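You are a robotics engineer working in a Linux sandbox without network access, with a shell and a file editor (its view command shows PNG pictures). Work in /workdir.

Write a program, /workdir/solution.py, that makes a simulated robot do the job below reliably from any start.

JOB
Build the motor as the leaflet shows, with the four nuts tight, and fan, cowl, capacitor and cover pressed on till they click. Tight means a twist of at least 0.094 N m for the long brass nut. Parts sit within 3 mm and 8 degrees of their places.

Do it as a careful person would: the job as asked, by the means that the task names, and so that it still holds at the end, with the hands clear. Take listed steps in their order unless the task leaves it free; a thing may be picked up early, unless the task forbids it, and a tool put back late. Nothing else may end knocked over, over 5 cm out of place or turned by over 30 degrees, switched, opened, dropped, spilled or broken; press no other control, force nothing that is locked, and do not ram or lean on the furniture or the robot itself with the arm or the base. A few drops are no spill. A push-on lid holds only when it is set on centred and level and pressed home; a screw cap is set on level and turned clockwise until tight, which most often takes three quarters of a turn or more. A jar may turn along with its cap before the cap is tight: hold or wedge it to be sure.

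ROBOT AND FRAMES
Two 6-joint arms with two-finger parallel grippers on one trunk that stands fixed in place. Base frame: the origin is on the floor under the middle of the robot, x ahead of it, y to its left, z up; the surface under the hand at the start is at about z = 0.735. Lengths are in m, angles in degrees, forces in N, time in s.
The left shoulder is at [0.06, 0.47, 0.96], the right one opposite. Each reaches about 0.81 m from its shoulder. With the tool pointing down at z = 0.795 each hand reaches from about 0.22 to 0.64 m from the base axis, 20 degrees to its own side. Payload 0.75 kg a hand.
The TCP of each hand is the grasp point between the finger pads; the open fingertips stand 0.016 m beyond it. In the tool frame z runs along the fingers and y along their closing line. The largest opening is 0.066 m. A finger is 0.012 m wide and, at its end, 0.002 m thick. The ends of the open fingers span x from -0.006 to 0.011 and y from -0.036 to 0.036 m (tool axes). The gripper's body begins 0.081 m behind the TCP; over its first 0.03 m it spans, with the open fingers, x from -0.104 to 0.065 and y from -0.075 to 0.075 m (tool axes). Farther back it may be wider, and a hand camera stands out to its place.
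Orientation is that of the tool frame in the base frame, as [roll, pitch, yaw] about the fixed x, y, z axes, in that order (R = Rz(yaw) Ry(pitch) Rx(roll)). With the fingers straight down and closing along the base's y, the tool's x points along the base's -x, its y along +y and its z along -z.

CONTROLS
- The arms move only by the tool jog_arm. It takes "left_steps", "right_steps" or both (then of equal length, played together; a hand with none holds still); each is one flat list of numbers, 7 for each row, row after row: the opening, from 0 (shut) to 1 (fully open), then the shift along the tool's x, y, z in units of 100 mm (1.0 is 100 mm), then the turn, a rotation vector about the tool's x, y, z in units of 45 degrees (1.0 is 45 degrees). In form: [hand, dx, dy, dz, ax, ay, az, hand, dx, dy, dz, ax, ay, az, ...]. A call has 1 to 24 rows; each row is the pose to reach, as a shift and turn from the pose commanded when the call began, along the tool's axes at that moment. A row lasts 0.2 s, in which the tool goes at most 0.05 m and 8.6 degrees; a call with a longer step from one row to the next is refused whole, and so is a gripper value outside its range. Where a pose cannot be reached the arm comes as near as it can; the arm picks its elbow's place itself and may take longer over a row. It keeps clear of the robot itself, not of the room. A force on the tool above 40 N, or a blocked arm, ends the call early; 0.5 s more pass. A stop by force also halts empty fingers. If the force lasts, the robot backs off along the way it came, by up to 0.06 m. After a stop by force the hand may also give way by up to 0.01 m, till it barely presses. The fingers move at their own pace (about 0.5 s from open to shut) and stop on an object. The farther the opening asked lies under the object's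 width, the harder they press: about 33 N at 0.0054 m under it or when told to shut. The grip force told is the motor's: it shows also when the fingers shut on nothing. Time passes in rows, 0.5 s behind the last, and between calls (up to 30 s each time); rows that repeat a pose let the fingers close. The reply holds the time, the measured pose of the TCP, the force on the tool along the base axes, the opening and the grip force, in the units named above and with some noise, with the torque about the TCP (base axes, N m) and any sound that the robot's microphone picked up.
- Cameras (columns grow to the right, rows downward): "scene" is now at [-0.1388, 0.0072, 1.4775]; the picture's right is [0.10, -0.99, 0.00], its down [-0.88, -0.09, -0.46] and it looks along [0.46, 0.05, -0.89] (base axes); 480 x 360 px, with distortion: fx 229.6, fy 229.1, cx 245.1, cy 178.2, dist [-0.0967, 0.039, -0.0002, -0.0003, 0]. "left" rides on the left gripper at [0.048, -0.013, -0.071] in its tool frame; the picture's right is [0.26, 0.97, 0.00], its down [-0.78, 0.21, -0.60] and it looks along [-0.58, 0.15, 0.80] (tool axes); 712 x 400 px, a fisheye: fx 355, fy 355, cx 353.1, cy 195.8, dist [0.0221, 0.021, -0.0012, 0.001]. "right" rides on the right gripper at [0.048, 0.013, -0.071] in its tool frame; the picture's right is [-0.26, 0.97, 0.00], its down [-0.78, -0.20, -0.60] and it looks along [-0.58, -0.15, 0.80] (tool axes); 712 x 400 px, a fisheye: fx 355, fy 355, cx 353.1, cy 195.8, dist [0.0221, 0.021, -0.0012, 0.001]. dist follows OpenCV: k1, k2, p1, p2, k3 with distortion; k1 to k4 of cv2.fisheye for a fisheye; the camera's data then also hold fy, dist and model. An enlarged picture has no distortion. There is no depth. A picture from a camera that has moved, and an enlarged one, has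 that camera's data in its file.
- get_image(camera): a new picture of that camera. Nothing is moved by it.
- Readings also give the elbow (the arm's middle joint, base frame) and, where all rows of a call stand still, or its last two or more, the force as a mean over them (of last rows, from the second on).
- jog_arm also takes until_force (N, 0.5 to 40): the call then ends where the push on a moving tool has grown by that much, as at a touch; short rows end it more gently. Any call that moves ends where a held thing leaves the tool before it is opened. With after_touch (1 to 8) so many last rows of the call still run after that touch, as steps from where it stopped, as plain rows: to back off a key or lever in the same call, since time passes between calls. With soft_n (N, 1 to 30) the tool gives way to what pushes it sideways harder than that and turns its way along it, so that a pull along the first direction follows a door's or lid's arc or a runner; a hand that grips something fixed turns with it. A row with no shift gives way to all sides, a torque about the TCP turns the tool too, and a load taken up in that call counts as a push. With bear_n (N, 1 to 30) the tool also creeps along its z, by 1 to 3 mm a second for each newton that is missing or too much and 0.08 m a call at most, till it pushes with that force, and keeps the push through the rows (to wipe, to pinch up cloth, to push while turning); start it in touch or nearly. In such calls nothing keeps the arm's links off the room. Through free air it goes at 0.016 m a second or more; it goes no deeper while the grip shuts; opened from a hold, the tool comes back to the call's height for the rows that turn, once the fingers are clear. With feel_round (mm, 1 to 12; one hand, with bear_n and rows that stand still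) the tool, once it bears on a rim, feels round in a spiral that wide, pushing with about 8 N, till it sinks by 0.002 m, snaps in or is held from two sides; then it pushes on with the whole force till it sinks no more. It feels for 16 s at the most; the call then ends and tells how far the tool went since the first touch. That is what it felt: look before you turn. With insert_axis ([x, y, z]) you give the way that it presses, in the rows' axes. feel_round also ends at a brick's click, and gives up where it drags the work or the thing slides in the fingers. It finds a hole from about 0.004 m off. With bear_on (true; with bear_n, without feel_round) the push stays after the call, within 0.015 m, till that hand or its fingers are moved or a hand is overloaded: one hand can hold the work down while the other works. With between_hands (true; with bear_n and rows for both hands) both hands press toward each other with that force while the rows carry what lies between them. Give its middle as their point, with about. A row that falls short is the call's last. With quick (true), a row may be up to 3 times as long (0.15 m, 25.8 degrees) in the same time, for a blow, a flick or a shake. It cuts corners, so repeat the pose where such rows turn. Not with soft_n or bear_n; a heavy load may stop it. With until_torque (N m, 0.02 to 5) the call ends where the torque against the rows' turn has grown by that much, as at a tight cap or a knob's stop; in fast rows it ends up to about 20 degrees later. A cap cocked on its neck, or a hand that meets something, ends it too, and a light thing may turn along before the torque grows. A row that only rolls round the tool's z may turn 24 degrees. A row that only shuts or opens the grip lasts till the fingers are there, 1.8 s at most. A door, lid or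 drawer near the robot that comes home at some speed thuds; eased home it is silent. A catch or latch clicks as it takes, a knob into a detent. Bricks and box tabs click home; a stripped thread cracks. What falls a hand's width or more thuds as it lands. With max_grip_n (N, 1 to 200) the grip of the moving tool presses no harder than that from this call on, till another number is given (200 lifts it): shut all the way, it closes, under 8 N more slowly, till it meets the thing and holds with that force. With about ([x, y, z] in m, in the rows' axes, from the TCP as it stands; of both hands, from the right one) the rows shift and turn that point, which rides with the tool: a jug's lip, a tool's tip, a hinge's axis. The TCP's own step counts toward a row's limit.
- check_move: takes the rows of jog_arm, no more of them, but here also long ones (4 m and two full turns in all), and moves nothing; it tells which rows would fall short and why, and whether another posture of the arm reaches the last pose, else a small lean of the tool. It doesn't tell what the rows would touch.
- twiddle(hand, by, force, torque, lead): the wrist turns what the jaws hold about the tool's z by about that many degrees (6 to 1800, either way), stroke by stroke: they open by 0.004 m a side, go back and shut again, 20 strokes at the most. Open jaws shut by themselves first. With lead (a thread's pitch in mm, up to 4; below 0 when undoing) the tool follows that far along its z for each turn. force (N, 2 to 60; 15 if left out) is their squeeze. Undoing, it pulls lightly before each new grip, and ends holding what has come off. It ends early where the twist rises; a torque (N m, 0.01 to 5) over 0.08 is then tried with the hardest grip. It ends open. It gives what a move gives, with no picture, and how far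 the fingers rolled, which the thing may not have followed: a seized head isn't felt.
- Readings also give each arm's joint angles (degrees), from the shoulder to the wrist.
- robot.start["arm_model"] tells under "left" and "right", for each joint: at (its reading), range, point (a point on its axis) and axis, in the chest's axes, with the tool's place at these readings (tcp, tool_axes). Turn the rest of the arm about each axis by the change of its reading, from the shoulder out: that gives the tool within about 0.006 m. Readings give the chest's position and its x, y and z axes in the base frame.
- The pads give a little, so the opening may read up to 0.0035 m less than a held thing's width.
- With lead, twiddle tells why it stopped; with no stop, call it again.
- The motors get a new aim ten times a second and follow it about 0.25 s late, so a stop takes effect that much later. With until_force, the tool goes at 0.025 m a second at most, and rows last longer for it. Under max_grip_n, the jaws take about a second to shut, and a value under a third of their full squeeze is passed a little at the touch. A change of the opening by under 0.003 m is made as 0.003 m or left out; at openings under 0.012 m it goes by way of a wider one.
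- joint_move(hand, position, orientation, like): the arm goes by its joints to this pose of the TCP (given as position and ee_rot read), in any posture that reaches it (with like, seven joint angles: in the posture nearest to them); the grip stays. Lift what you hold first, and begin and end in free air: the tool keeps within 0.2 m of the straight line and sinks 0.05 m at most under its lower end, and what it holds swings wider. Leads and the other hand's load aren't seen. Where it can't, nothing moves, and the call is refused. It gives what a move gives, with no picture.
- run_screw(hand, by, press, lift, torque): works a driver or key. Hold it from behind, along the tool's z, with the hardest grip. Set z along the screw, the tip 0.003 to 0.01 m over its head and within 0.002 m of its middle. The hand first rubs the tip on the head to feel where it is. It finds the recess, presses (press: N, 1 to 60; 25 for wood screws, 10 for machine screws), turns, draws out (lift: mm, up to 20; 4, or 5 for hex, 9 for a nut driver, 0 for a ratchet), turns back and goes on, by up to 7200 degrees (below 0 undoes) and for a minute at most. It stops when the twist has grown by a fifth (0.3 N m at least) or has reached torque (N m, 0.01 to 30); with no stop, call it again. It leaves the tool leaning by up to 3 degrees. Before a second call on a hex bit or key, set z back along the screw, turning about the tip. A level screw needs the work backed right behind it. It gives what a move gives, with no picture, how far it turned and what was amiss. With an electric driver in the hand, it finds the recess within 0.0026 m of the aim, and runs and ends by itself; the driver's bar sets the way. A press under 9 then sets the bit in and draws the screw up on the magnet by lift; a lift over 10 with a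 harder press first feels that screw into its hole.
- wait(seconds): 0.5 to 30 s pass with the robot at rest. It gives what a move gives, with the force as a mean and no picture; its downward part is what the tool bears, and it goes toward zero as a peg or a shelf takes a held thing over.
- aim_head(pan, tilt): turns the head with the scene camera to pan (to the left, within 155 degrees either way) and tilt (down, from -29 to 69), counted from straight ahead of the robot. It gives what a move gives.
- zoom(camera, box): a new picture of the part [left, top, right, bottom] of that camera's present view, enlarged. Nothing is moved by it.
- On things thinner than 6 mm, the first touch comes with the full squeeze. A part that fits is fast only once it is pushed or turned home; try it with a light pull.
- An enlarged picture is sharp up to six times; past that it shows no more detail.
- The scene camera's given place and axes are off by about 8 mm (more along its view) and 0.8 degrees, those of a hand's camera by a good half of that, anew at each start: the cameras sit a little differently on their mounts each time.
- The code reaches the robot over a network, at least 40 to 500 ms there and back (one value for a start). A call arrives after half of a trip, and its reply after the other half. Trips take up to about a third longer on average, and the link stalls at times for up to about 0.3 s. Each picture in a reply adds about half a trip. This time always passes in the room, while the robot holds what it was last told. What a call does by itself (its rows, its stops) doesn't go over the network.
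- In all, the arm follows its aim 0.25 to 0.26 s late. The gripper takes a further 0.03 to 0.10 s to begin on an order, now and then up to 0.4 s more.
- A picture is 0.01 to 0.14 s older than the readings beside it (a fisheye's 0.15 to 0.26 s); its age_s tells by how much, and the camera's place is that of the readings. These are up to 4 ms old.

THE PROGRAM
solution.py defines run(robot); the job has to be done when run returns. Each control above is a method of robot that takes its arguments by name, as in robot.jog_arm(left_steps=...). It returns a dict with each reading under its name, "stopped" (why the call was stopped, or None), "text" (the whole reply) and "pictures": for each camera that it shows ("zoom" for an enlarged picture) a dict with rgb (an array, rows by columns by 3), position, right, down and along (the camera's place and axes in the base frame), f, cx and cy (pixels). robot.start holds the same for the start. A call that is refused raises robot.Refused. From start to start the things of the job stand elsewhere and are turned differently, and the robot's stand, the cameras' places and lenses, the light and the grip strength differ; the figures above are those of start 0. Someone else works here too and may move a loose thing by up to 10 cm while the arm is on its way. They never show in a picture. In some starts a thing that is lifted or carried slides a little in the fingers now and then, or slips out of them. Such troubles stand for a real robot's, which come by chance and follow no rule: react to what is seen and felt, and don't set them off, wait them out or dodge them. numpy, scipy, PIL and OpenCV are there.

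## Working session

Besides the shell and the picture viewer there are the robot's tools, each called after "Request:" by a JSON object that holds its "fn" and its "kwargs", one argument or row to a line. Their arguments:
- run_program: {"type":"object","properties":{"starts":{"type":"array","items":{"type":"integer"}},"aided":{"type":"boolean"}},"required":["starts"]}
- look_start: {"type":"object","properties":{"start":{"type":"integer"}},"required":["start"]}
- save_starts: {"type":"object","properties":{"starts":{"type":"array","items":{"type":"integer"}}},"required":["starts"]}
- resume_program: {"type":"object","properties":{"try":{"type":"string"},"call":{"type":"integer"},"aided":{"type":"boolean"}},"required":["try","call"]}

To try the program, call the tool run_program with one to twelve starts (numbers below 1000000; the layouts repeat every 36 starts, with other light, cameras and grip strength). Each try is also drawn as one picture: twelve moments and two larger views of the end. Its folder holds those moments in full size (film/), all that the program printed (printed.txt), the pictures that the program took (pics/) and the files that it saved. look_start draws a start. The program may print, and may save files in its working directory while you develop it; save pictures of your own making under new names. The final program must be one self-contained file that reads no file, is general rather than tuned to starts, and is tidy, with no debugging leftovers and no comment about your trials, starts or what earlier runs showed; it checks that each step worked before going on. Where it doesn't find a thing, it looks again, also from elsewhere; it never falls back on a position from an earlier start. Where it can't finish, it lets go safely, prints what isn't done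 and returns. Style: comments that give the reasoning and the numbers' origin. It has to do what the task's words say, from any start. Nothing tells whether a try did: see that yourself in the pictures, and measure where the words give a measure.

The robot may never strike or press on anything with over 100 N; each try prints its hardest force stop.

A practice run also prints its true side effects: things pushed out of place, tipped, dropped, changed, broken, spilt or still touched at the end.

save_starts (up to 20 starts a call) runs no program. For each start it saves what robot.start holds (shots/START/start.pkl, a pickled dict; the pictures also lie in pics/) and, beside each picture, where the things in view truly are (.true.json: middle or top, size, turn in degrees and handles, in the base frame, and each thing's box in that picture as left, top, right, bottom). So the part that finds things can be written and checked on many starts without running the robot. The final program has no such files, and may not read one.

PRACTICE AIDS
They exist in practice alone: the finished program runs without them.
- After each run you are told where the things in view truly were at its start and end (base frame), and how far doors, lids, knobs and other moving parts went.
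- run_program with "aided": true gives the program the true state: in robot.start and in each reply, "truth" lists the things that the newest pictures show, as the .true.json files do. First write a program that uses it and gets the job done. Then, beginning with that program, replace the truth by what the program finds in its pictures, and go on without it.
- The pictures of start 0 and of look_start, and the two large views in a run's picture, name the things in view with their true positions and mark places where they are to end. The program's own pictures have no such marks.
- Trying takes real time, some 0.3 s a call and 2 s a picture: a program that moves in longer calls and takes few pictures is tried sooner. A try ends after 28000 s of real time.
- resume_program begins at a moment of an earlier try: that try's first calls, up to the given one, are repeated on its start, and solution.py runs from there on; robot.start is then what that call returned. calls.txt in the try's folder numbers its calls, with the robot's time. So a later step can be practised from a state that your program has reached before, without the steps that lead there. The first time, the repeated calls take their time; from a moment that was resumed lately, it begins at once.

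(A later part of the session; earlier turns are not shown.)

```bash
cd /workdir; cat src/m1_geom.py src/m2_vision.py
```

```text
import copy
import itertools
import re

import cv2
import numpy as np
from scipy.spatial.distance import cdist
from scipy.spatial.transform import Rotation

MM = 0.001
DEG = np.pi / 180
UP = np.array([0.0, 0.0, 1.0])


# ---------------------------------------------------------------- poses

def rot_x(a):
    c, s = np.cos(a), np.sin(a)
    return np.array([[1, 0, 0], [0, c, -s], [0, s, c]])


def rot_y(a):
    c, s = np.cos(a), np.sin(a)
    return np.array([[c, 0, s], [0, 1, 0], [-s, 0, c]])


def rot_z(a):
    c, s = np.cos(a), np.sin(a)
    return np.array([[c, -s, 0], [s, c, 0], [0, 0, 1]])


def rot(vector):
    return cv2.Rodrigues(np.asarray(vector, float))[0]


def rot_vector(R):
    return Rotation.from_matrix(R).as_rotvec()


def unit(v):
    v = np.asarray(v, float)
    return v / np.maximum(np.linalg.norm(v, axis=-1, keepdims=True), 1e-12)


def wrap(angle, period=2 * np.pi):
    return (angle + period / 2) % period - period / 2


def pose(p=(0, 0, 0), R=None):
    T = np.eye(4)
    T[:3, 3] = p
    if R is not None:
        T[:3, :3] = R
    return T


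def inverse(T):
    return pose(-T[:3, :3].T @ T[:3, 3], T[:3, :3].T)


def apply(T, points):
    return np.asarray(points, float) @ T[:3, :3].T + T[:3, 3]


def shifted(T, by):
    return pose(T[:3, 3] + by, T[:3, :3])


def nudged(T, step):
    """T shifted by step[:3] and turned about its own origin by step[3:], both in the outer axes."""
    return pose(T[:3, 3] + step[:3], rot(step[3:]) @ T[:3, :3])


def difference(A, B):
    """The step that nudges B into A."""
    return np.r_[A[:3, 3] - B[:3, 3], rot_vector(A[:3, :3] @ B[:3, :3].T)]


def blend(A, B, share):
    return nudged(A, share * difference(B, A))


def tilt_of(T):
    return np.arccos(np.clip(T[2, 2], -1, 1))


def yaw_of(T):
    return np.arctan2(T[1, 0] - T[0, 1], T[0, 0] + T[1, 1])


def tool_axes(heading, lean, over=False):
    """The tool leaning from straight down toward `heading`, its closing line level.

    With `over` it is rolled by half a turn, so that the hand camera looks from above.
    """
    return rot_z(heading) @ rot_y(np.pi - lean) @ rot_z(np.pi * over)


# ---------------------------------------------------------------- the arm's kinematics
# Lengths as robot.start["arm_model"] gives them. The upper arm has a sideways offset, hence CRANK.

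UPPER_ARM, FOREARM, WRIST_TO_TCP, CRANK = 0.30585, 0.300, 0.1997, 11.227 * DEG
SHOULDER = {"left": np.array([0.06, 0.47, 0.96]), "right": np.array([0.06, -0.47, 0.96])}


def forward(side, q):
    upper, fore = q[1] + CRANK, q[1] + q[2]
    wrist = SHOULDER[side] + rot_z(q[0]) @ [UPPER_ARM * np.sin(upper) + FOREARM * np.sin(fore), 0,
                                            UPPER_ARM * np.cos(upper) + FOREARM * np.cos(fore)]
    R = rot_z(q[0]) @ rot_y(fore) @ rot_z(q[3]) @ rot_y(q[4]) @ rot_z(q[5])
    return pose(wrist + WRIST_TO_TCP * R[:, 2], R)


def joints_for(side, T, beyond=0.0):
    """The elbow-up joint angles for a tool pose, or None where the arm is too short (by more than `beyond`)."""
    w = T[:3, 3] - WRIST_TO_TCP * T[:3, 2] - SHOULDER[side]
    if np.linalg.norm(w) > UPPER_ARM + FOREARM + beyond:
        return None
    c = np.clip((w @ w - UPPER_ARM ** 2 - FOREARM ** 2) / (2 * UPPER_ARM * FOREARM), -1, 1)
    bend, waist = np.arccos(c), np.arctan2(w[1], w[0])
    upper = np.arctan2(np.hypot(w[0], w[1]), w[2]) - np.arctan2(FOREARM * np.sin(bend), UPPER_ARM + FOREARM * c)
    M = (rot_z(waist) @ rot_y(upper + bend)).T @ T[:3, :3]
    return np.array([waist, upper - CRANK, bend + CRANK, np.arctan2(M[1, 2], M[0, 2]),
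                     np.arccos(np.clip(M[2, 2], -1, 1)), np.arctan2(M[2, 1], -M[2, 0])])


def jacobian(side, q):
    T = forward(side, q)
    return np.column_stack([difference(forward(side, q + d), T) / 1e-5 for d in 1e-5 * np.eye(6)])
# ---------------------------------------------------------------- models of solid things

class Shape:
    """A rigid thing: the edges that a camera sees on it, and the solids that hide edges and block hands.

    All sizes are given in mm. An edge with a radius is a rounded one or a cylinder's wall: it shows
    where the line of sight grazes it.
    """

    def __init__(self):
        self.edges = np.zeros((0, 7))  # point, tangent, signed radius
        self.tubes, self.hulls = [], []

    def edge(self, points, tangents, radius):
        for r in (radius, -radius) if radius else (0,):
            self.edges = np.vstack([self.edges, np.c_[points * MM, unit(tangents), np.full(len(points), r * MM)]])
        return self

    def line(self, a, b, count=10, radius=0):
        a, b = np.array(a, float), np.array(b, float)
        share = (np.arange(count)[:, None] + 0.75) / (count + 0.5)
        return self.edge(a + share * (b - a), np.tile(b - a, (count, 1)), radius)

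    def loop(self, corners, count=10, radius=0):
        for a, b in zip(corners, np.roll(corners, 1, axis=0)):
            self.line(a, b, count, radius)
        return self

    def ring(self, r, z, at=(0, 0), count=40, radius=0):
        a = (np.arange(count) + 0.3) * 2 * np.pi / count
        points = np.c_[at[0] + r * np.cos(a), at[1] + r * np.sin(a), np.full(count, z)]
        return self.edge(points, np.c_[-np.sin(a), np.cos(a), 0 * a], radius)

    def wall(self, r, low, high, at=(0, 0), count=10):
        return self.line((*at, low), (*at, high), count, r)

    def tube(self, inner, outer, low, high, at=(0, 0)):
        self.tubes.append(np.array([*at, inner, outer, low, high]) * MM)
        return self

    def prism(self, outline, low, high):
        """A convex solid on a counter-clockwise outline."""
        outline = np.array(outline, float)[:, :2] * MM
        along = np.roll(outline, -1, axis=0) - outline
        normal = unit(np.c_[along[:, 1], -along[:, 0]])
        self.hulls.append(np.vstack([np.c_[normal, 0 * normal[:, 0], (normal * outline).sum(1)],
                                     [0, 0, 1, high * MM], [0, 0, -1, -low * MM]]))
        return self

    def rounded_block(self, hx, hy, low, high, radius, at=(0, 0), count=16):
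        for z in (low + radius, high - radius):
            self.loop(rectangle(hx - radius, hy - radius, z, at), count, radius)
        self.prism(rectangle(hx - radius, hy - radius, 0, at), low, high)
        return self.prism(rectangle(hx, hy, 0, at), low + radius, high - radius)

    def add(self, other, T):
        """Take in another shape that stands upright at T."""
        R, p = T[:3, :3], T[:3, 3]
        self.edges = np.vstack([self.edges, np.c_[apply(T, other.edges[:, :3]), other.edges[:, 3:6] @ R.T, other.edges[:, 6]]])
        self.tubes += [np.r_[apply(T, [*tube[:2], 0])[:2], tube[2:4], tube[4:] + p[2]] for tube in other.tubes]
        self.hulls += [np.c_[hull[:, :3] @ R.T, hull[:, 3] + hull[:, :3] @ R.T @ p] for hull in other.hulls]
        return self

    def outline(self, eye):
        """The edges' points and tangents as seen from `eye`, both in the shape's own frame."""
        P, T, r = self.edges[:, :3], self.edges[:, 3:6], self.edges[:, 6:]
        out = eye - P
        out -= (out * T).sum(1, keepdims=True) * T
        far = np.maximum(np.linalg.norm(out, axis=1, keepdims=True), np.abs(r) + 1e-6)
        out /= far
        return P + r * r / far * out + r * np.sqrt(1 - (r / far) ** 2) * np.cross(T, out), T

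    def hides(self, P, eye, skin):
        """Which points lie behind the solids, each made thinner by `skin`."""
        D = eye - P
        D = np.where(np.abs(D) < 1e-9, 1e-9, D)
        flat = D[:, 0] ** 2 + D[:, 1] ** 2
        hidden = np.zeros(len(P), bool)
        for x, y, inner, outer, low, high in self.tubes:
            ox, oy = P[:, 0] - x, P[:, 1] - y
            mid = -(ox * D[:, 0] + oy * D[:, 1]) / flat
            miss = (ox * ox + oy * oy) / flat - mid * mid
            half = np.sqrt(np.maximum((outer - skin) ** 2 / flat - miss, 0))
            t0, t1 = (low + skin - P[:, 2]) / D[:, 2], (high - skin - P[:, 2]) / D[:, 2]
            enter = np.maximum(np.maximum(mid - half, np.minimum(t0, t1)), 0)
            leave = np.minimum(np.minimum(mid + half, np.maximum(t0, t1)), 1)
            bore = np.sqrt(np.maximum((inner + skin) ** 2 / flat - miss, 0)) * (inner > 0)
            hidden |= (enter < leave) & ~((mid - bore <= enter) & (leave <= mid + bore))
        for hull in self.hulls:
            speed = D @ hull[:, :3].T
            t = (hull[:, 3] - skin - P @ hull[:, :3].T) / np.where(np.abs(speed) < 1e-12, 1e-12, speed)
            enter = np.where(speed < 0, t, 0).max(1, initial=0)
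            hidden |= enter < np.where(speed >= 0, t, 1).min(1, initial=1)
        return hidden

    def distance(self, P, beyond=np.inf):
        """How far points lie outside the solids (a lower bound near the corners of prisms), up to `beyond`."""
        gap = np.full(len(P), beyond)
        if not len(P):
            return gap
        least, most = P.min(0), P.max(0)
        for x, y, inner, outer, low, high in self.tubes:
            if (least < np.array([x + outer, y + outer, high]) + beyond).all() and (most > np.array([x - outer, y - outer, low]) - beyond).all():
                r = np.hypot(P[:, 0] - x, P[:, 1] - y)
                dr = np.maximum(r - outer, inner - r) if inner else r - outer
                dz = np.maximum(low - P[:, 2], P[:, 2] - high)
                gap = np.minimum(gap, np.where((dr > 0) & (dz > 0), np.hypot(dr, dz), np.maximum(dr, dz)))
        for hull in self.hulls:
            if (np.minimum(hull[:, :3] * least, hull[:, :3] * most).sum(1) - hull[:, 3]).max() < beyond:
                gap = np.minimum(gap, (hull[:, :3] @ P.T - hull[:, 3:]).max(0))
        return gap


def rectangle(hx, hy, z, at=(0, 0)):
    return [(at[0] + sx * hx, at[1] + sy * hy, z) for sx, sy in ((1, 1), (-1, 1), (-1, -1), (1, -1))]


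# ---------------------------------------------------------------- pictures

class View:
    """A picture with its lens, the camera's pose as best known, and what is known to block the sight."""

    def __init__(self, picture, camera=None, blockers=()):
        self.rgb = picture["rgb"]
        self.focal = np.array([picture["f"], picture.get("fy", picture["f"])])
        self.centre = np.array([picture["cx"], picture["cy"]])
        self.model, self.dist = picture.get("model"), picture.get("dist")
        self.given = pose(picture["position"], Rotation.from_matrix(
            np.array([picture["right"], picture["down"], picture["along"]]).T).as_matrix())
        self.camera = self.given if camera is None else camera
        self.blockers = list(blockers)
        # The square root evens out the grain between dark and bright parts.
        self.tone = np.sqrt(self.rgb.astype(np.float32) + 4)
        self._smooth = {}

    def smooth(self, sigma):
        if sigma not in self._smooth:
            self._smooth[sigma] = cv2.GaussianBlur(self.tone, (0, 0), sigma)
        return self._smooth[sigma]

    def project(self, points):
        X = apply(inverse(self.camera), np.atleast_2d(points))
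        if self.model == "fisheye":
            r = np.maximum(np.hypot(X[:, 0], X[:, 1]), 1e-12)
            angle = np.arctan2(r, X[:, 2])
            xy = X[:, :2] * (angle * np.polyval([*self.dist[::-1], 1], angle ** 2) / r)[:, None]
        else:
            xy = X[:, :2] / np.maximum(X[:, 2:], 1e-4)
            if self.model:  # the head camera's tangential terms are under a tenth of a pixel
                xy = xy * np.polyval([self.dist[1], self.dist[0], 1], (xy ** 2).sum(1))[:, None]
        return xy * self.focal + self.centre

    def rays(self, pixels):
        xy = (np.atleast_2d(pixels) - self.centre) / self.focal
        seen = np.maximum(np.linalg.norm(xy, axis=1), 1e-12)
        r = seen
        if self.model:
            terms = [*self.dist[::-1], 1] if self.model == "fisheye" else [self.dist[1], self.dist[0], 1]
            for _ in range(8):
                r = seen / np.polyval(terms, r * r)
        angle = r if self.model == "fisheye" else np.arctan(r)
        return np.c_[xy * (np.sin(angle) / seen)[:, None], np.cos(angle)] @ self.camera[:3, :3].T

    def on_level(self, pixels, z):
        eye, rays = self.camera[:3, 3], self.rays(pixels)
        return eye + rays * ((z - eye[2]) / np.minimum(rays[:, 2], -1e-3))[:, None]

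    def pixels_per_metre(self, point):
        X = apply(inverse(self.camera), point)
        return self.focal[0] / (np.linalg.norm(X) if self.model == "fisheye" else max(X[2], 0.02))

    def contains(self, pixels, margin=3):
        height, width = self.rgb.shape[:2]
        return ((pixels >= margin) & (pixels <= [width - 1 - margin, height - 1 - margin])).all(-1)

    def blocked(self, points, skin=-1.0 * MM):
        hidden = np.zeros(len(points), bool)
        for shape, T in self.blockers:
            back = inverse(T)
            hidden |= shape.hides(apply(back, points), apply(back, self.camera[:3, 3]), skin)
        return hidden

    def outline(self, shape, T):
        """The visible edge points of a shape at T: in space, in the picture, and the normals there."""
        eye = apply(inverse(T), self.camera[:3, 3])
        P, tangent = shape.outline(eye)
        seen = ~shape.hides(P, eye, 0.1 * MM)
        P, tangent = apply(T, P[seen]), tangent[seen] @ T[:3, :3].T
        uv = self.project(P)
        seen = self.contains(uv) & ~self.blocked(P)
        P, uv = P[seen], uv[seen]
        along = unit(self.project(P + 1e-4 * tangent[seen]) - uv)
        return P, uv, np.c_[along[:, 1], -along[:, 0]]

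    def edges_near(self, uv, normal, reach):
        """For each point, the offset along its normal (pixels) and the strength of the likeliest edge."""
        steps = np.arange(-reach - 1.5, reach + 1.6, 0.5)
        across = np.c_[-normal[:, 1], normal[:, 0]]
        profile = sum(sample(self.smooth(0.9), (uv + k * across)[:, None] + steps[:, None] * normal[:, None])
                      for k in (-1.5, 0, 1.5)) / 3
        slope, steps = np.linalg.norm(profile[:, 2:] - profile[:, :-2], axis=2), steps[1:-1]
        middle = slope[:, 1:-1]
        merit = np.where((middle >= slope[:, :-2]) & (middle > slope[:, 2:]),
                         np.sqrt(middle) * np.exp(-(steps[1:-1] / reach) ** 2), 0)
        i, j = np.arange(len(uv)), merit.argmax(1) + 1
        a, b, c = slope[i, j - 1], slope[i, j], slope[i, j + 1]
        offset = steps[j] + 0.25 * np.clip((a - c) / np.minimum(a - 2 * b + c, -1e-6), -1, 1)
        return offset, b * (merit.max(1) > 0)

    def edge_fit(self, uv, normal, sigma):
        """0 to 1 for each point: is there an edge that runs the expected way?"""
        key = ("slopes", sigma)
        if key not in self._smooth:
            gx, gy = (cv2.Sobel(self.smooth(sigma), cv2.CV_32F, k, 1 - k, scale=sigma / 8) for k in (1, 0))
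            xx, xy, yy = (gx * gx).sum(2), (gx * gy).sum(2), (gy * gy).sum(2)
            # Doubled angle, as light-to-dark and dark-to-light count alike; 0.2 is a faint but real edge.
            self._smooth[key] = np.dstack([xx - yy, 2 * xy]) / (xx + yy + 0.2 ** 2)[..., None]
        doubled = np.stack([normal[..., 0] ** 2 - normal[..., 1] ** 2, 2 * normal[..., 0] * normal[..., 1]], -1)
        agree = (sample(self._smooth[key], uv, cv2.BORDER_CONSTANT) * doubled).sum(-1)
        return np.maximum(agree, 0) ** 2


def sample(image, pixels, border=cv2.BORDER_REPLICATE):
    """Bilinear samples at an array of pixel positions of two or three dimensions."""
    grid = np.asarray(pixels, np.float32)
    out = cv2.remap(image, grid if grid.ndim == 3 else grid[None], None, cv2.INTER_LINEAR, borderMode=border)
    return out if grid.ndim == 3 else out[0]


# ---------------------------------------------------------------- fitting models to pictures

def seek(view, shape, guesses, radius, grain, level=True):
    """Slide each guessed pose over the picture, `radius` metres at most; return the best pose and its score.

    The pose found keeps its height if `level`, else its distance from the camera.
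    """
    best = (guesses[0], 0.0)
    for T in guesses:
        P, uv, normal = view.outline(shape, T)
        if len(P) < 12:
            continue
        keep = slice(None, None, 1 + len(P) // 250)
        middle = P.mean(0)
        scale = view.pixels_per_metre(middle)
        step = float(np.clip(round(grain * scale), 1, 6))
        ticks = np.arange(-int(radius * scale / step), int(radius * scale / step) + 1) * step
        shifts = np.array([s for s in itertools.product(ticks, ticks) if np.hypot(*s) <= radius * scale])
        scores = np.concatenate([view.edge_fit(uv[keep] + part[:, None], normal[keep], step).mean(1)
                                 for part in np.array_split(shifts, 1 + len(shifts) // 4000)])
        if scores.max() > best[1]:
            pixel, eye = view.project(middle) + shifts[scores.argmax()], view.camera[:3, 3]
            there = (view.on_level(pixel, middle[2]) if level
                     else eye + view.rays(pixel) * np.linalg.norm(middle - eye))[0]
            best = (shifted(T, there - middle), scores.max())
    return best


def fit(items, T, spread, reaches, prior=None):
    """Refine a pose on the edges of (view, shape) pairs.

    `spread` gives the standard deviations of shift and turn about `prior` (or T); `reaches` how far
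    (metres) edges are sought in each round. Returns the pose and the share of edge points that agree.
    """
    prior = T if prior is None else prior
    stiff = np.diag(1 / np.square(spread))
    agree = 0.0
    for reach in reaches:
        rows, misses, trust, slack = [], [], [], []
        for view, shape in items:
            P, uv, normal = view.outline(shape, T)
            if len(P) < 6:
                continue
            scale = view.pixels_per_metre(P.mean(0))
            offset, strength = view.edges_near(uv, normal, max(reach * scale, 2.0))
            pull = np.column_stack([((view.project(P + d) - uv) * normal).sum(1) / 1e-4 for d in 1e-4 * np.eye(3)])
            rows.append(np.c_[pull, np.cross(P - T[:3, 3], pull)] / scale)
            misses.append(offset / scale)
            trust.append(np.clip((strength - 0.1) / 0.4, 0, 1))
            slack.append(np.full(len(P), max(reach / 3, 0.6 / scale)))
        if not rows:
            return T, 0.0
        J, miss, trust, slack = (np.concatenate(x) for x in (rows, misses, trust, slack))
        step = np.zeros(6)
        for _ in range(4):
            weight = trust / (1 + ((miss - J @ step) / slack) ** 2) ** 2
            # Neighbouring points share the model's errors: all together count as 40 points good to 0.15 mm.
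            weight = weight * min(1, 40 / max(weight.sum(), 1e-9)) / np.maximum(0.15 * MM, slack / 3) ** 2
            step = np.linalg.solve(J.T * weight @ J + stiff, J.T @ (weight * miss) - stiff @ difference(T, prior))
        T = nudged(T, step)
        agree = np.mean((np.abs(miss - J @ step) < 1.5 * slack) & (trust > 0.2))
    return T, agree
```

```bash
cd /workdir; cat src/m3_shapes.py; cat tmp/t12a.py; cat tmp/t12.py; cat tmp/t12a.txt | tail; ls -la tmp/f1.pkl
```

```text
def fingers(width):
    """Both fingers in the tool frame, `width` (m) apart. Only the three sharp outlines of each are edges."""
    shape, h = Shape(), width / MM / 2
    for s in (1, -1):
        shape.line((8.5, s * h, 16), (-1.25, s * h, 16), 10)
        shape.line((-1.25, s * h, 16), (-15.7, s * (h + 3.95), -24), 20)
        shape.line((8.5, s * (h + 2.1), 16), (14.5, s * (h + 15.2), -14), 20)
    return shape


def hand_solids(width):
    """What of a hand can hide things: the rail, the housing beside it and the fingers."""
    shape, h = Shape().prism(rectangle(28, 75, 0), -111, -81).prism(rectangle(38, 24, 0, (-66, 0)), -135, -84), width / 2
    for s in (1, -1):
        # Each face as a normal and a point on it: inner, outer, the two flanks, tip, root.
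        faces = [((0, -s, -0.099), (0, s * h, 16 * MM)), ((0, s, 0.437), (0, s * (h + 2.1 * MM), 16 * MM)),
                 ((1, 0, 0.2), (8.5 * MM, 0, 16 * MM)), ((-1, 0, 0.361), (-1.25 * MM, 0, 16 * MM)),
                 ((0, 0, 1), (0, 0, 16 * MM)), ((0, 0, -1), (0, 0, -60 * MM))]
        shape.hulls.append(np.array([[*unit(n), unit(n) @ p] for n, p in faces]))
    return shape


ROD, ROD_TOP, FLANGE_TOP, SEAT_TOP = 28.0, 131.9, 41.65, 51.2
CUP, CUP_TOP, BOX, BOX_TOP = (0, 72.0), 27.85, (0, -72.0), 33.5


def motor_base():
    shape = Shape().rounded_block(50, 95, 0, 8.1, 2.25, count=20).tube(0, 28, 0, 34)
    shape.loop(rectangle(36.85, 36.85, FLANGE_TOP), 14).loop(rectangle(36.85, 36.85, 34), 10)
    shape.prism(rectangle(36.85, 36.85, 0), 34, FLANGE_TOP)
    for x, y, _ in rectangle(ROD, ROD, 0):
        shape.wall(2.9, FLANGE_TOP + 2, ROD_TOP - 2, (x, y), 14).ring(2, ROD_TOP, (x, y), 10)
        shape.tube(0, 2.9, FLANGE_TOP, ROD_TOP - 1, (x, y))
    for x, y, _ in rectangle(40.05, 84.6, 0):  # bolt heads
        shape.ring(3.75, 11.05, (x, y), 10)
    shape.ring(25.4, 46.75).ring(23.6, 46.75).tube(23.6, 25.4, FLANGE_TOP, 46.75)  # spigot
    shape.ring(16.3, SEAT_TOP).ring(13.1, SEAT_TOP).tube(13.1, 16.3, FLANGE_TOP, SEAT_TOP).ring(6.5, 41.75, count=20)
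    shape.ring(15.85, CUP_TOP, CUP, 24).ring(13.8, CUP_TOP, CUP, 24).wall(15.85, 8.1, CUP_TOP, CUP, 5)
    shape.tube(13.8, 15.85, 8.1, CUP_TOP, CUP)
    shape.loop(rectangle(24.95, 18.7, BOX_TOP, BOX)).loop(rectangle(22.4, 16.2, BOX_TOP, BOX), 6)
    return shape.prism(rectangle(24.95, 18.7, 0, BOX), 8.1, BOX_TOP)


BASE = motor_base()


def hexagon(z):
    return [(7.45 * np.cos(a), 7.45 * np.sin(a), z) for a in np.radians(np.arange(0, 360, 60))]


def nut_shape():
    shape = Shape().prism(hexagon(0), 0, 18)
    for z in (0, 18):
        shape.loop(hexagon(z), 5).ring(3.35, z, count=18)
    for a, b in zip(hexagon(0), hexagon(18)):
        shape.line(a, b, 7)
    return shape


def rotor_shape():
    shape = Shape().ring(3.75, 127, count=20).ring(5, 125.8, count=20).wall(5, 88, 125, count=20).wall(5, 2, 32, count=12)
    shape.ring(6.9, 85.6, count=20).ring(8.4, 82, count=20).ring(14.25, 81.8).ring(14.4, 38.7).wall(15.4, 44, 77, count=16)
    return shape.tube(0, 5, 1, 125.8).tube(0, 14.25, 38.7, 81.8).tube(0, 15.4, 43.3, 77.3)


def shield_shape():
    shape = Shape().ring(5.9, 24, count=24).ring(25.6, 24).ring(26.6, 23.1).ring(29.9, 16).ring(29.9, 10.3)
    shape.wall(26.6, 16, 23, count=3).tube(5.9, 26.6, 3, 23.1).tube(5.9, 29.9, 10.3, 16).tube(5.9, 16.3, 0, 24)
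    for x, y, _ in rectangle(ROD, ROD, 0):
        shape.ring(8, 16, (x, y), 20).ring(3.55, 16, (x, y), 14).ring(8, 10.3, (x, y), 20).tube(3.55, 8, 10.3, 16, (x, y))
    return shape


def fan_shape():
    shape = Shape().ring(25, 1.5, count=60).ring(9, 13.1, count=30).ring(8.05, 14.1, count=30).tube(0, 25, 0, 1.5).tube(0, 9, 0, 13.1)
    for R in (rot_z(blade * 40 * DEG) for blade in range(9)):
        for side in (0.9, -0.9):
            shape.line(R @ [10, side, 12.4], R @ [24.8, side, 12.4], 5)
        shape.line(R @ [24.8, 0, 2], R @ [24.8, 0, 12.4], 3).prism(np.array(rectangle(7.9, 0.9, 0, (16.9, 0))) @ R.T, 0, 12.4)
    return shape


def cowl_shape():
    shape = Shape().ring(30, 0, count=60).wall(30, 0, 33, count=14).tube(27, 30, 0, 33).tube(0, 30, 31, 33)
    for r in (30, 27, 23.3, 21, 17.8, 15.5, 12.3, 10.1, 6.9):  # the grille
        shape.ring(r, 32.95, count=int(1.5 * r))
    return shape


def spring_shape():
    """A thin ring with three waves."""
    shape, a = Shape().tube(8.6, 12.7, 0.5, 1.5), np.arange(60) * 6 * DEG
    for r, wave in ((12.68, 0.47), (8.58, 0.40)):
        shape.edge(np.c_[r * np.cos(a), r * np.sin(a), 1 + wave * np.cos(3 * a)],
                    np.c_[-r * np.sin(a), r * np.cos(a), -3 * wave * np.sin(3 * a)], 0)
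    return shape


# Colours as the logarithms of red and of blue over green, less those of the tray's wood (which takes out a
# camera's colour cast); then a tolerance, and the least share of a part's picture that has the colour.
GREY, TEAL, BLACK = (-0.135, 0.265, 0.05, 0.14), (-0.64, 0.19, 0.15, 0.2), (-0.16, 0.33, 0.08, 0.4)
BRASS, GOLD, ORANGE = (0.22, -0.66, 0.2, 0.2), (0.05, -0.35, 0.1, 0.15), (0.5, -0.5, 0.15, 0.2)
BLUE_BAND = (-0.37, 0.82, 0.17, 0.04)


class Kind:
    """A kind of part, its frame at the middle of its foot.

    `fold`: its symmetry about z (0 if round). `grip`: the height of the fingertips when they hold it; if it is
    `flat`, that of their lower corners. `holds`: the ways to take it, each as the hand's heading (degrees, None
    for any), the width between the pads and how far ahead of the axis they touch. `squeeze`: the grip force.
    `weight`: in N, where it matters. `lies`: it can rest on its side.
    """

    def __init__(self, name, shape, colour, radius, height, grip, holds, fold=0, flat=False, squeeze=200, weight=0.0, lies=False):
        self.name, self.shape, self.colour, self.holds, self.fold = name, shape, colour, holds, fold
        self.flat, self.squeeze, self.weight, self.lies = flat, squeeze, weight, lies
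        self.radius, self.height, self.grip = radius * MM, height * MM, grip * MM
        self.middle, self.size = np.array([0, 0, self.height / 2]), np.hypot(self.radius, self.height / 2)
        round_ = np.arange(0, 360, 22.5) * DEG
        self.hull = np.vstack([shape.edges[shape.edges[:, 6] == 0, :3], shape.outline((0, 0, 1))[0]]
                              + [np.c_[x + r * np.cos(round_), y + r * np.sin(round_), np.full(16, z)]
                                 for x, y, _, r, low, high in shape.tubes for z in (low, high)])


SPRING = Kind("wave spring", spring_shape(), GOLD, 13, 2, -1.5, [(None, 25.4, 0)], fold=3, flat=True, squeeze=12)
BEARING = Kind("bearing", Shape().ring(12.75, 8, count=50).ring(11.05, 8, count=50).ring(7.07, 8).ring(5.85, 8, count=30)
               .ring(5.15, 7.25, count=30).ring(12.9, 0.6, count=50).wall(12.9, 1, 7.5, count=5).tube(5.15, 12.9, 0.6, 7.9),
               GREY, 13, 8, 4.8, [(None, 25.8, 0)], flat=True)
STATOR = Kind("stator", Shape().ring(30, 72, count=70).ring(28, 72).ring(27, 71, count=60).ring(30, 0, count=70).ring(17.2, 56)
              .wall(30, 0, 72, count=24).tube(27, 30, 0, 71).tube(17.2, 27, 14, 56),
              TEAL, 30, 72, 62, [(None, 60, 0)], weight=4.3, lies=True)
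ROTOR = Kind("rotor", rotor_shape(), GREY, 15.5, 127, 112, [(None, 10, 0)], weight=2.2, lies=True)
SHIELD = Kind("top end shield", shield_shape(), GREY, 47.6, 24, 18.5, [(None, 53.2, 0)], fold=4, flat=True)
WASHER = Kind("washer", Shape().ring(7.35, 2).ring(3.55, 2, count=30).ring(7.5, 0.2).tube(3.55, 7.4, 0.2, 2),
              GREY, 7.5, 2, -3, [(None, 15, 0)], flat=True, squeeze=12)
NUT = Kind("nut", nut_shape(), BRASS, 7.5, 18, 11.5, [(0, 12.9, 0)], fold=6, lies=True)
SLINGER = Kind("slinger ring", Shape().ring(10, 5, count=50).ring(5.9, 5, count=30).ring(5.05, 4.3, count=30).ring(10, 0.1, count=50)
               .wall(10, 0, 5, count=3).tube(5.05, 10, 0.1, 5), ORANGE, 10, 5, 1.5, [(None, 20, 0)], flat=True, squeeze=12)
FAN = Kind("fan", fan_shape(), GREY, 25, 14, 5, [(None, 50, 0)], fold=9, flat=True, squeeze=20)
COWL = Kind("cowl", cowl_shape(), TEAL, 30, 33, 24, [(None, 60, 0)], squeeze=20, lies=True)
CAPACITOR = Kind("capacitor", Shape().ring(10.95, 52.3).ring(12.5, 50.9).ring(12.5, 40).ring(12.5, 30.1).ring(12.5, 1.5)
                 .wall(12.5, 2, 50, count=20).tube(0, 12.5, 1.5, 50.9),
                 BLUE_BAND, 12.5, 52.3, 40, [(None, 25, 0)], squeeze=20, lies=True)
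COVER = Kind("cover", Shape().rounded_block(24.9, 18.9, 6.4, 16.4, 1.2, count=14).loop(rectangle(21.3, 15.3, 0.3), 8)
             .prism(rectangle(21.3, 15.3, 0), 0.3, 6.4), BLACK, 31, 16.4, 9.5, [(0, 37.8, 0), (90, 49.8, 0)], fold=2, flat=True, squeeze=20)
KIT = {STATOR: 1, COWL: 1, COVER: 1, SHIELD: 1, FAN: 1, ROTOR: 1, CAPACITOR: 1, NUT: 4, BEARING: 2, SLINGER: 1, SPRING: 1, WASHER: 4}


class Part:
    def __init__(self, kind, T):
        self.kind, self.pose, self.fitted = kind, T, False

    @property
    def middle(self):
        return apply(self.pose, self.kind.middle)


# The kit's tray, 12 mm thick, with its holders at fixed places about the motor (mm).
TRAY, TABLE, TABLE_FRONT, LEAFLET = ((-175, -440), (155, 440)), -12 * MM, -230 * MM, 218 * MM
NESTS = [(SPRING, (-125, 160, 8)), (BEARING, (-125, 220, 6)), (BEARING, (-125, 280, 6)), (SLINGER, (85, 280, 6))]
NESTS += [(WASHER, (-130, -150 - 48 * k, 8)) for k in range(4)]
ROTOR_STAND = (-26, 277)


def fixtures():
    shape = Shape().tube(5.4, 19, 0, 34.6, ROTOR_STAND)
    for kind, (x, y, z) in NESTS:
        if kind in (SPRING, WASHER):
            shape.prism(rectangle(kind.radius / MM + 6, 0.42 * kind.radius / MM, 0, (x, y)), 0, z)
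        else:
            shape.tube(0, 6, 0, z, (x, y))
    for y in (435, -435):  # handles
        shape.prism(rectangle(72, 10, 0, (-10, y)), 0, 40)
    return shape


FIXTURES = fixtures()
# The tray's solid ends a little under its top, so that it hides nothing that lies on it.
TRAY_SHAPE = Shape().loop(rectangle(165, 440, 0, (-10, 0)), 60).prism(rectangle(163, 438, 0, (-10, 0)), -12, -1.5)
RUNS=['020_start26','020_start29','020_start28','019_start17','019_start9','020_start27','019_start43','020_start20','020_start21'];PER=10;OUT='tmp/f1.pkl'
# features of true and false finds in close search views
from dev import *
import showv,os
KN={k.name:k for k in KIT}
def kind_of(name):
    for key,k in (('wave',SPRING),('bearing',BEARING),('stator',STATOR),('rotor',ROTOR),('shield',SHIELD),('washer',WASHER),('slinger',SLINGER),('nut',NUT),('cowl',COWL),('fan',FAN),('capac',CAPACITOR),('cover',COVER)):
        if key in name: return k
def feats(view,kind,T,wood):
    P,uv,normal=view.outline(kind.shape,T)
    e=view.edge_fit(uv,normal,1.0); a=np.arctan2(normal[:,1],normal[:,0])
    a0=np.angle(np.exp(2j*a).sum())/2; b=np.round((a-a0)/(np.pi/4)).astype(int)%4
    bins=[e[b==k].mean() if (b==k).sum()>=4 else np.nan for k in range(4)]
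    ag=fit([(view,kind.shape)],T,doubt_for(kind,T,spread(1,0.3,0.4,2)),np.array([1,0.7,0.5,0.4])*MM)[1]
    j=judge(view,kind,T,wood)
    return dict(edge=e.mean(),bins=bins,agree=ag,judge=j,n=len(P))
import dev
rows=[];KINDSET=[ROTOR,SHIELD,FAN,BEARING,WASHER,COVER]
for run in RUNS:
    log,notes=load2(run); V=showv.views_in(log,notes)
    M=np.array([t for t in log[0][2]['truth'] if 'wave' in t['name']][0]['centre'])+[0.125,-0.16,-0.009]
    cand=[i for i,(n,c,T,ag) in V.items() if ag is None and np.hypot(*T[:2,3])>0.05]
    for i in cand[::max(1,len(cand)//PER)]:
        n,c,T,ag=V[i]; v=noted_view(log,n); truth=[(kind_of(t['name']),np.array(t['centre'])-M) for t in log[i][2].get('truth',[])]
        b=Bench(pose(-M)); S=Search(b,[v],close=True)
        # plain edge score, colour left out
        for kind in KINDSET:
            for seed in S.seeds(kind)[:4]:
                J=dev.judge
                for lying in {False,kind.lies}:
                    dev.judge=lambda view,kind,T,wood: (view.edge_fit(*view.outline(kind.shape,T)[1:],1.0).mean() if J(view,kind,T,wood)>0 or rests(kind,T) and len(view.outline(kind.shape,T)[0])>60 else 0)
                    s,X=examine(v,kind,resting_poses(kind,v,seed[1],max(9*MM,0.6*kind.size),lying),max(9*MM,0.6*kind.size),S.wood)
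                    dev.judge=J
                    if s>0.2:
                        mid=apply(X,kind.middle); d=min([np.linalg.norm(mid-c) for k,c in truth if k is kind],default=1)
                        near=min([(np.linalg.norm(mid-c),k.name if k else '') for k,c in truth],default=(1,''))
                        rows.append(dict(run=run,i=i,kind=kind.name,d=d,near=near,T=X,lying=lying,**feats(v,kind,X,S.wood)))
    pickle.dump(rows,open(OUT,'wb')); print(run,len(rows),flush=True)
# features of true and false finds in close search views
from dev import *
import showv,os
KN={k.name:k for k in KIT}
def kind_of(name):
    for key,k in (('wave',SPRING),('bearing',BEARING),('stator',STATOR),('rotor',ROTOR),('shield',SHIELD),('washer',WASHER),('slinger',SLINGER),('nut',NUT),('cowl',COWL),('fan',FAN),('capac',CAPACITOR),('cover',COVER)):
        if key in name: return k
def feats(view,kind,T,wood):
    P,uv,normal=view.outline(kind.shape,T)
    e=view.edge_fit(uv,normal,1.0); a=np.arctan2(normal[:,1],normal[:,0])
    a0=np.angle(np.exp(2j*a).sum())/2; b=np.round((a-a0)/(np.pi/4)).astype(int)%4
    bins=[e[b==k].mean() if (b==k).sum()>=4 else np.nan for k in range(4)]
    ag=fit([(view,kind.shape)],T,doubt_for(kind,T,spread(1,0.3,0.4,2)),np.array([1,0.7,0.5,0.4])*MM)[1]
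    j=judge(view,kind,T,wood)
    return dict(edge=e.mean(),bins=bins,agree=ag,judge=j,n=len(P))
import dev
rows=[]
for run in RUNS:
    log,notes=load2(run); V=showv.views_in(log,notes)
    M=np.array([t for t in log[0][2]['truth'] if 'wave' in t['name']][0]['centre'])+[0.125,-0.16,-0.009]
    cand=[i for i,(n,c,T,ag) in V.items() if ag is None and np.hypot(*T[:2,3])>0.05]
    for i in cand[::max(1,len(cand)//PER)]:
        n,c,T,ag=V[i]; v=noted_view(log,n); truth=[(kind_of(t['name']),np.array(t['centre'])-M) for t in log[i][2].get('truth',[])]
        b=Bench(pose(-M)); S=Search(b,[v],close=True)
        # plain edge score, colour left out
        for kind in KINDSET:
            for seed in S.seeds(kind)[:4]:
                J=dev.judge
                for lying in {False,kind.lies}:
                    dev.judge=lambda view,kind,T,wood: (view.edge_fit(*view.outline(kind.shape,T)[1:],1.0).mean() if J(view,kind,T,wood)>0 or rests(kind,T) and len(view.outline(kind.shape,T)[0])>60 else 0)
                    s,X=examine(v,kind,resting_poses(kind,v,seed[1],max(9*MM,0.6*kind.size),lying),max(9*MM,0.6*kind.size),S.wood)
                    dev.judge=J
                    if s>0.2:
                        mid=apply(X,kind.middle); d=min([np.linalg.norm(mid-c) for k,c in truth if k is kind],default=1)
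                        near=min([(np.linalg.norm(mid-c),k.name if k else '') for k,c in truth],default=(1,''))
                        rows.append(dict(run=run,i=i,kind=kind.name,d=d,near=near,T=X,lying=lying,**feats(v,kind,X,S.wood)))
    pickle.dump(rows,open(OUT,'wb')); print(run,len(rows),flush=True)
020_start26 71
020_start29 127
020_start28 154
-rw-r--r-- 1 agent agent 57813 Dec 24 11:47 tmp/f1.pkl
```

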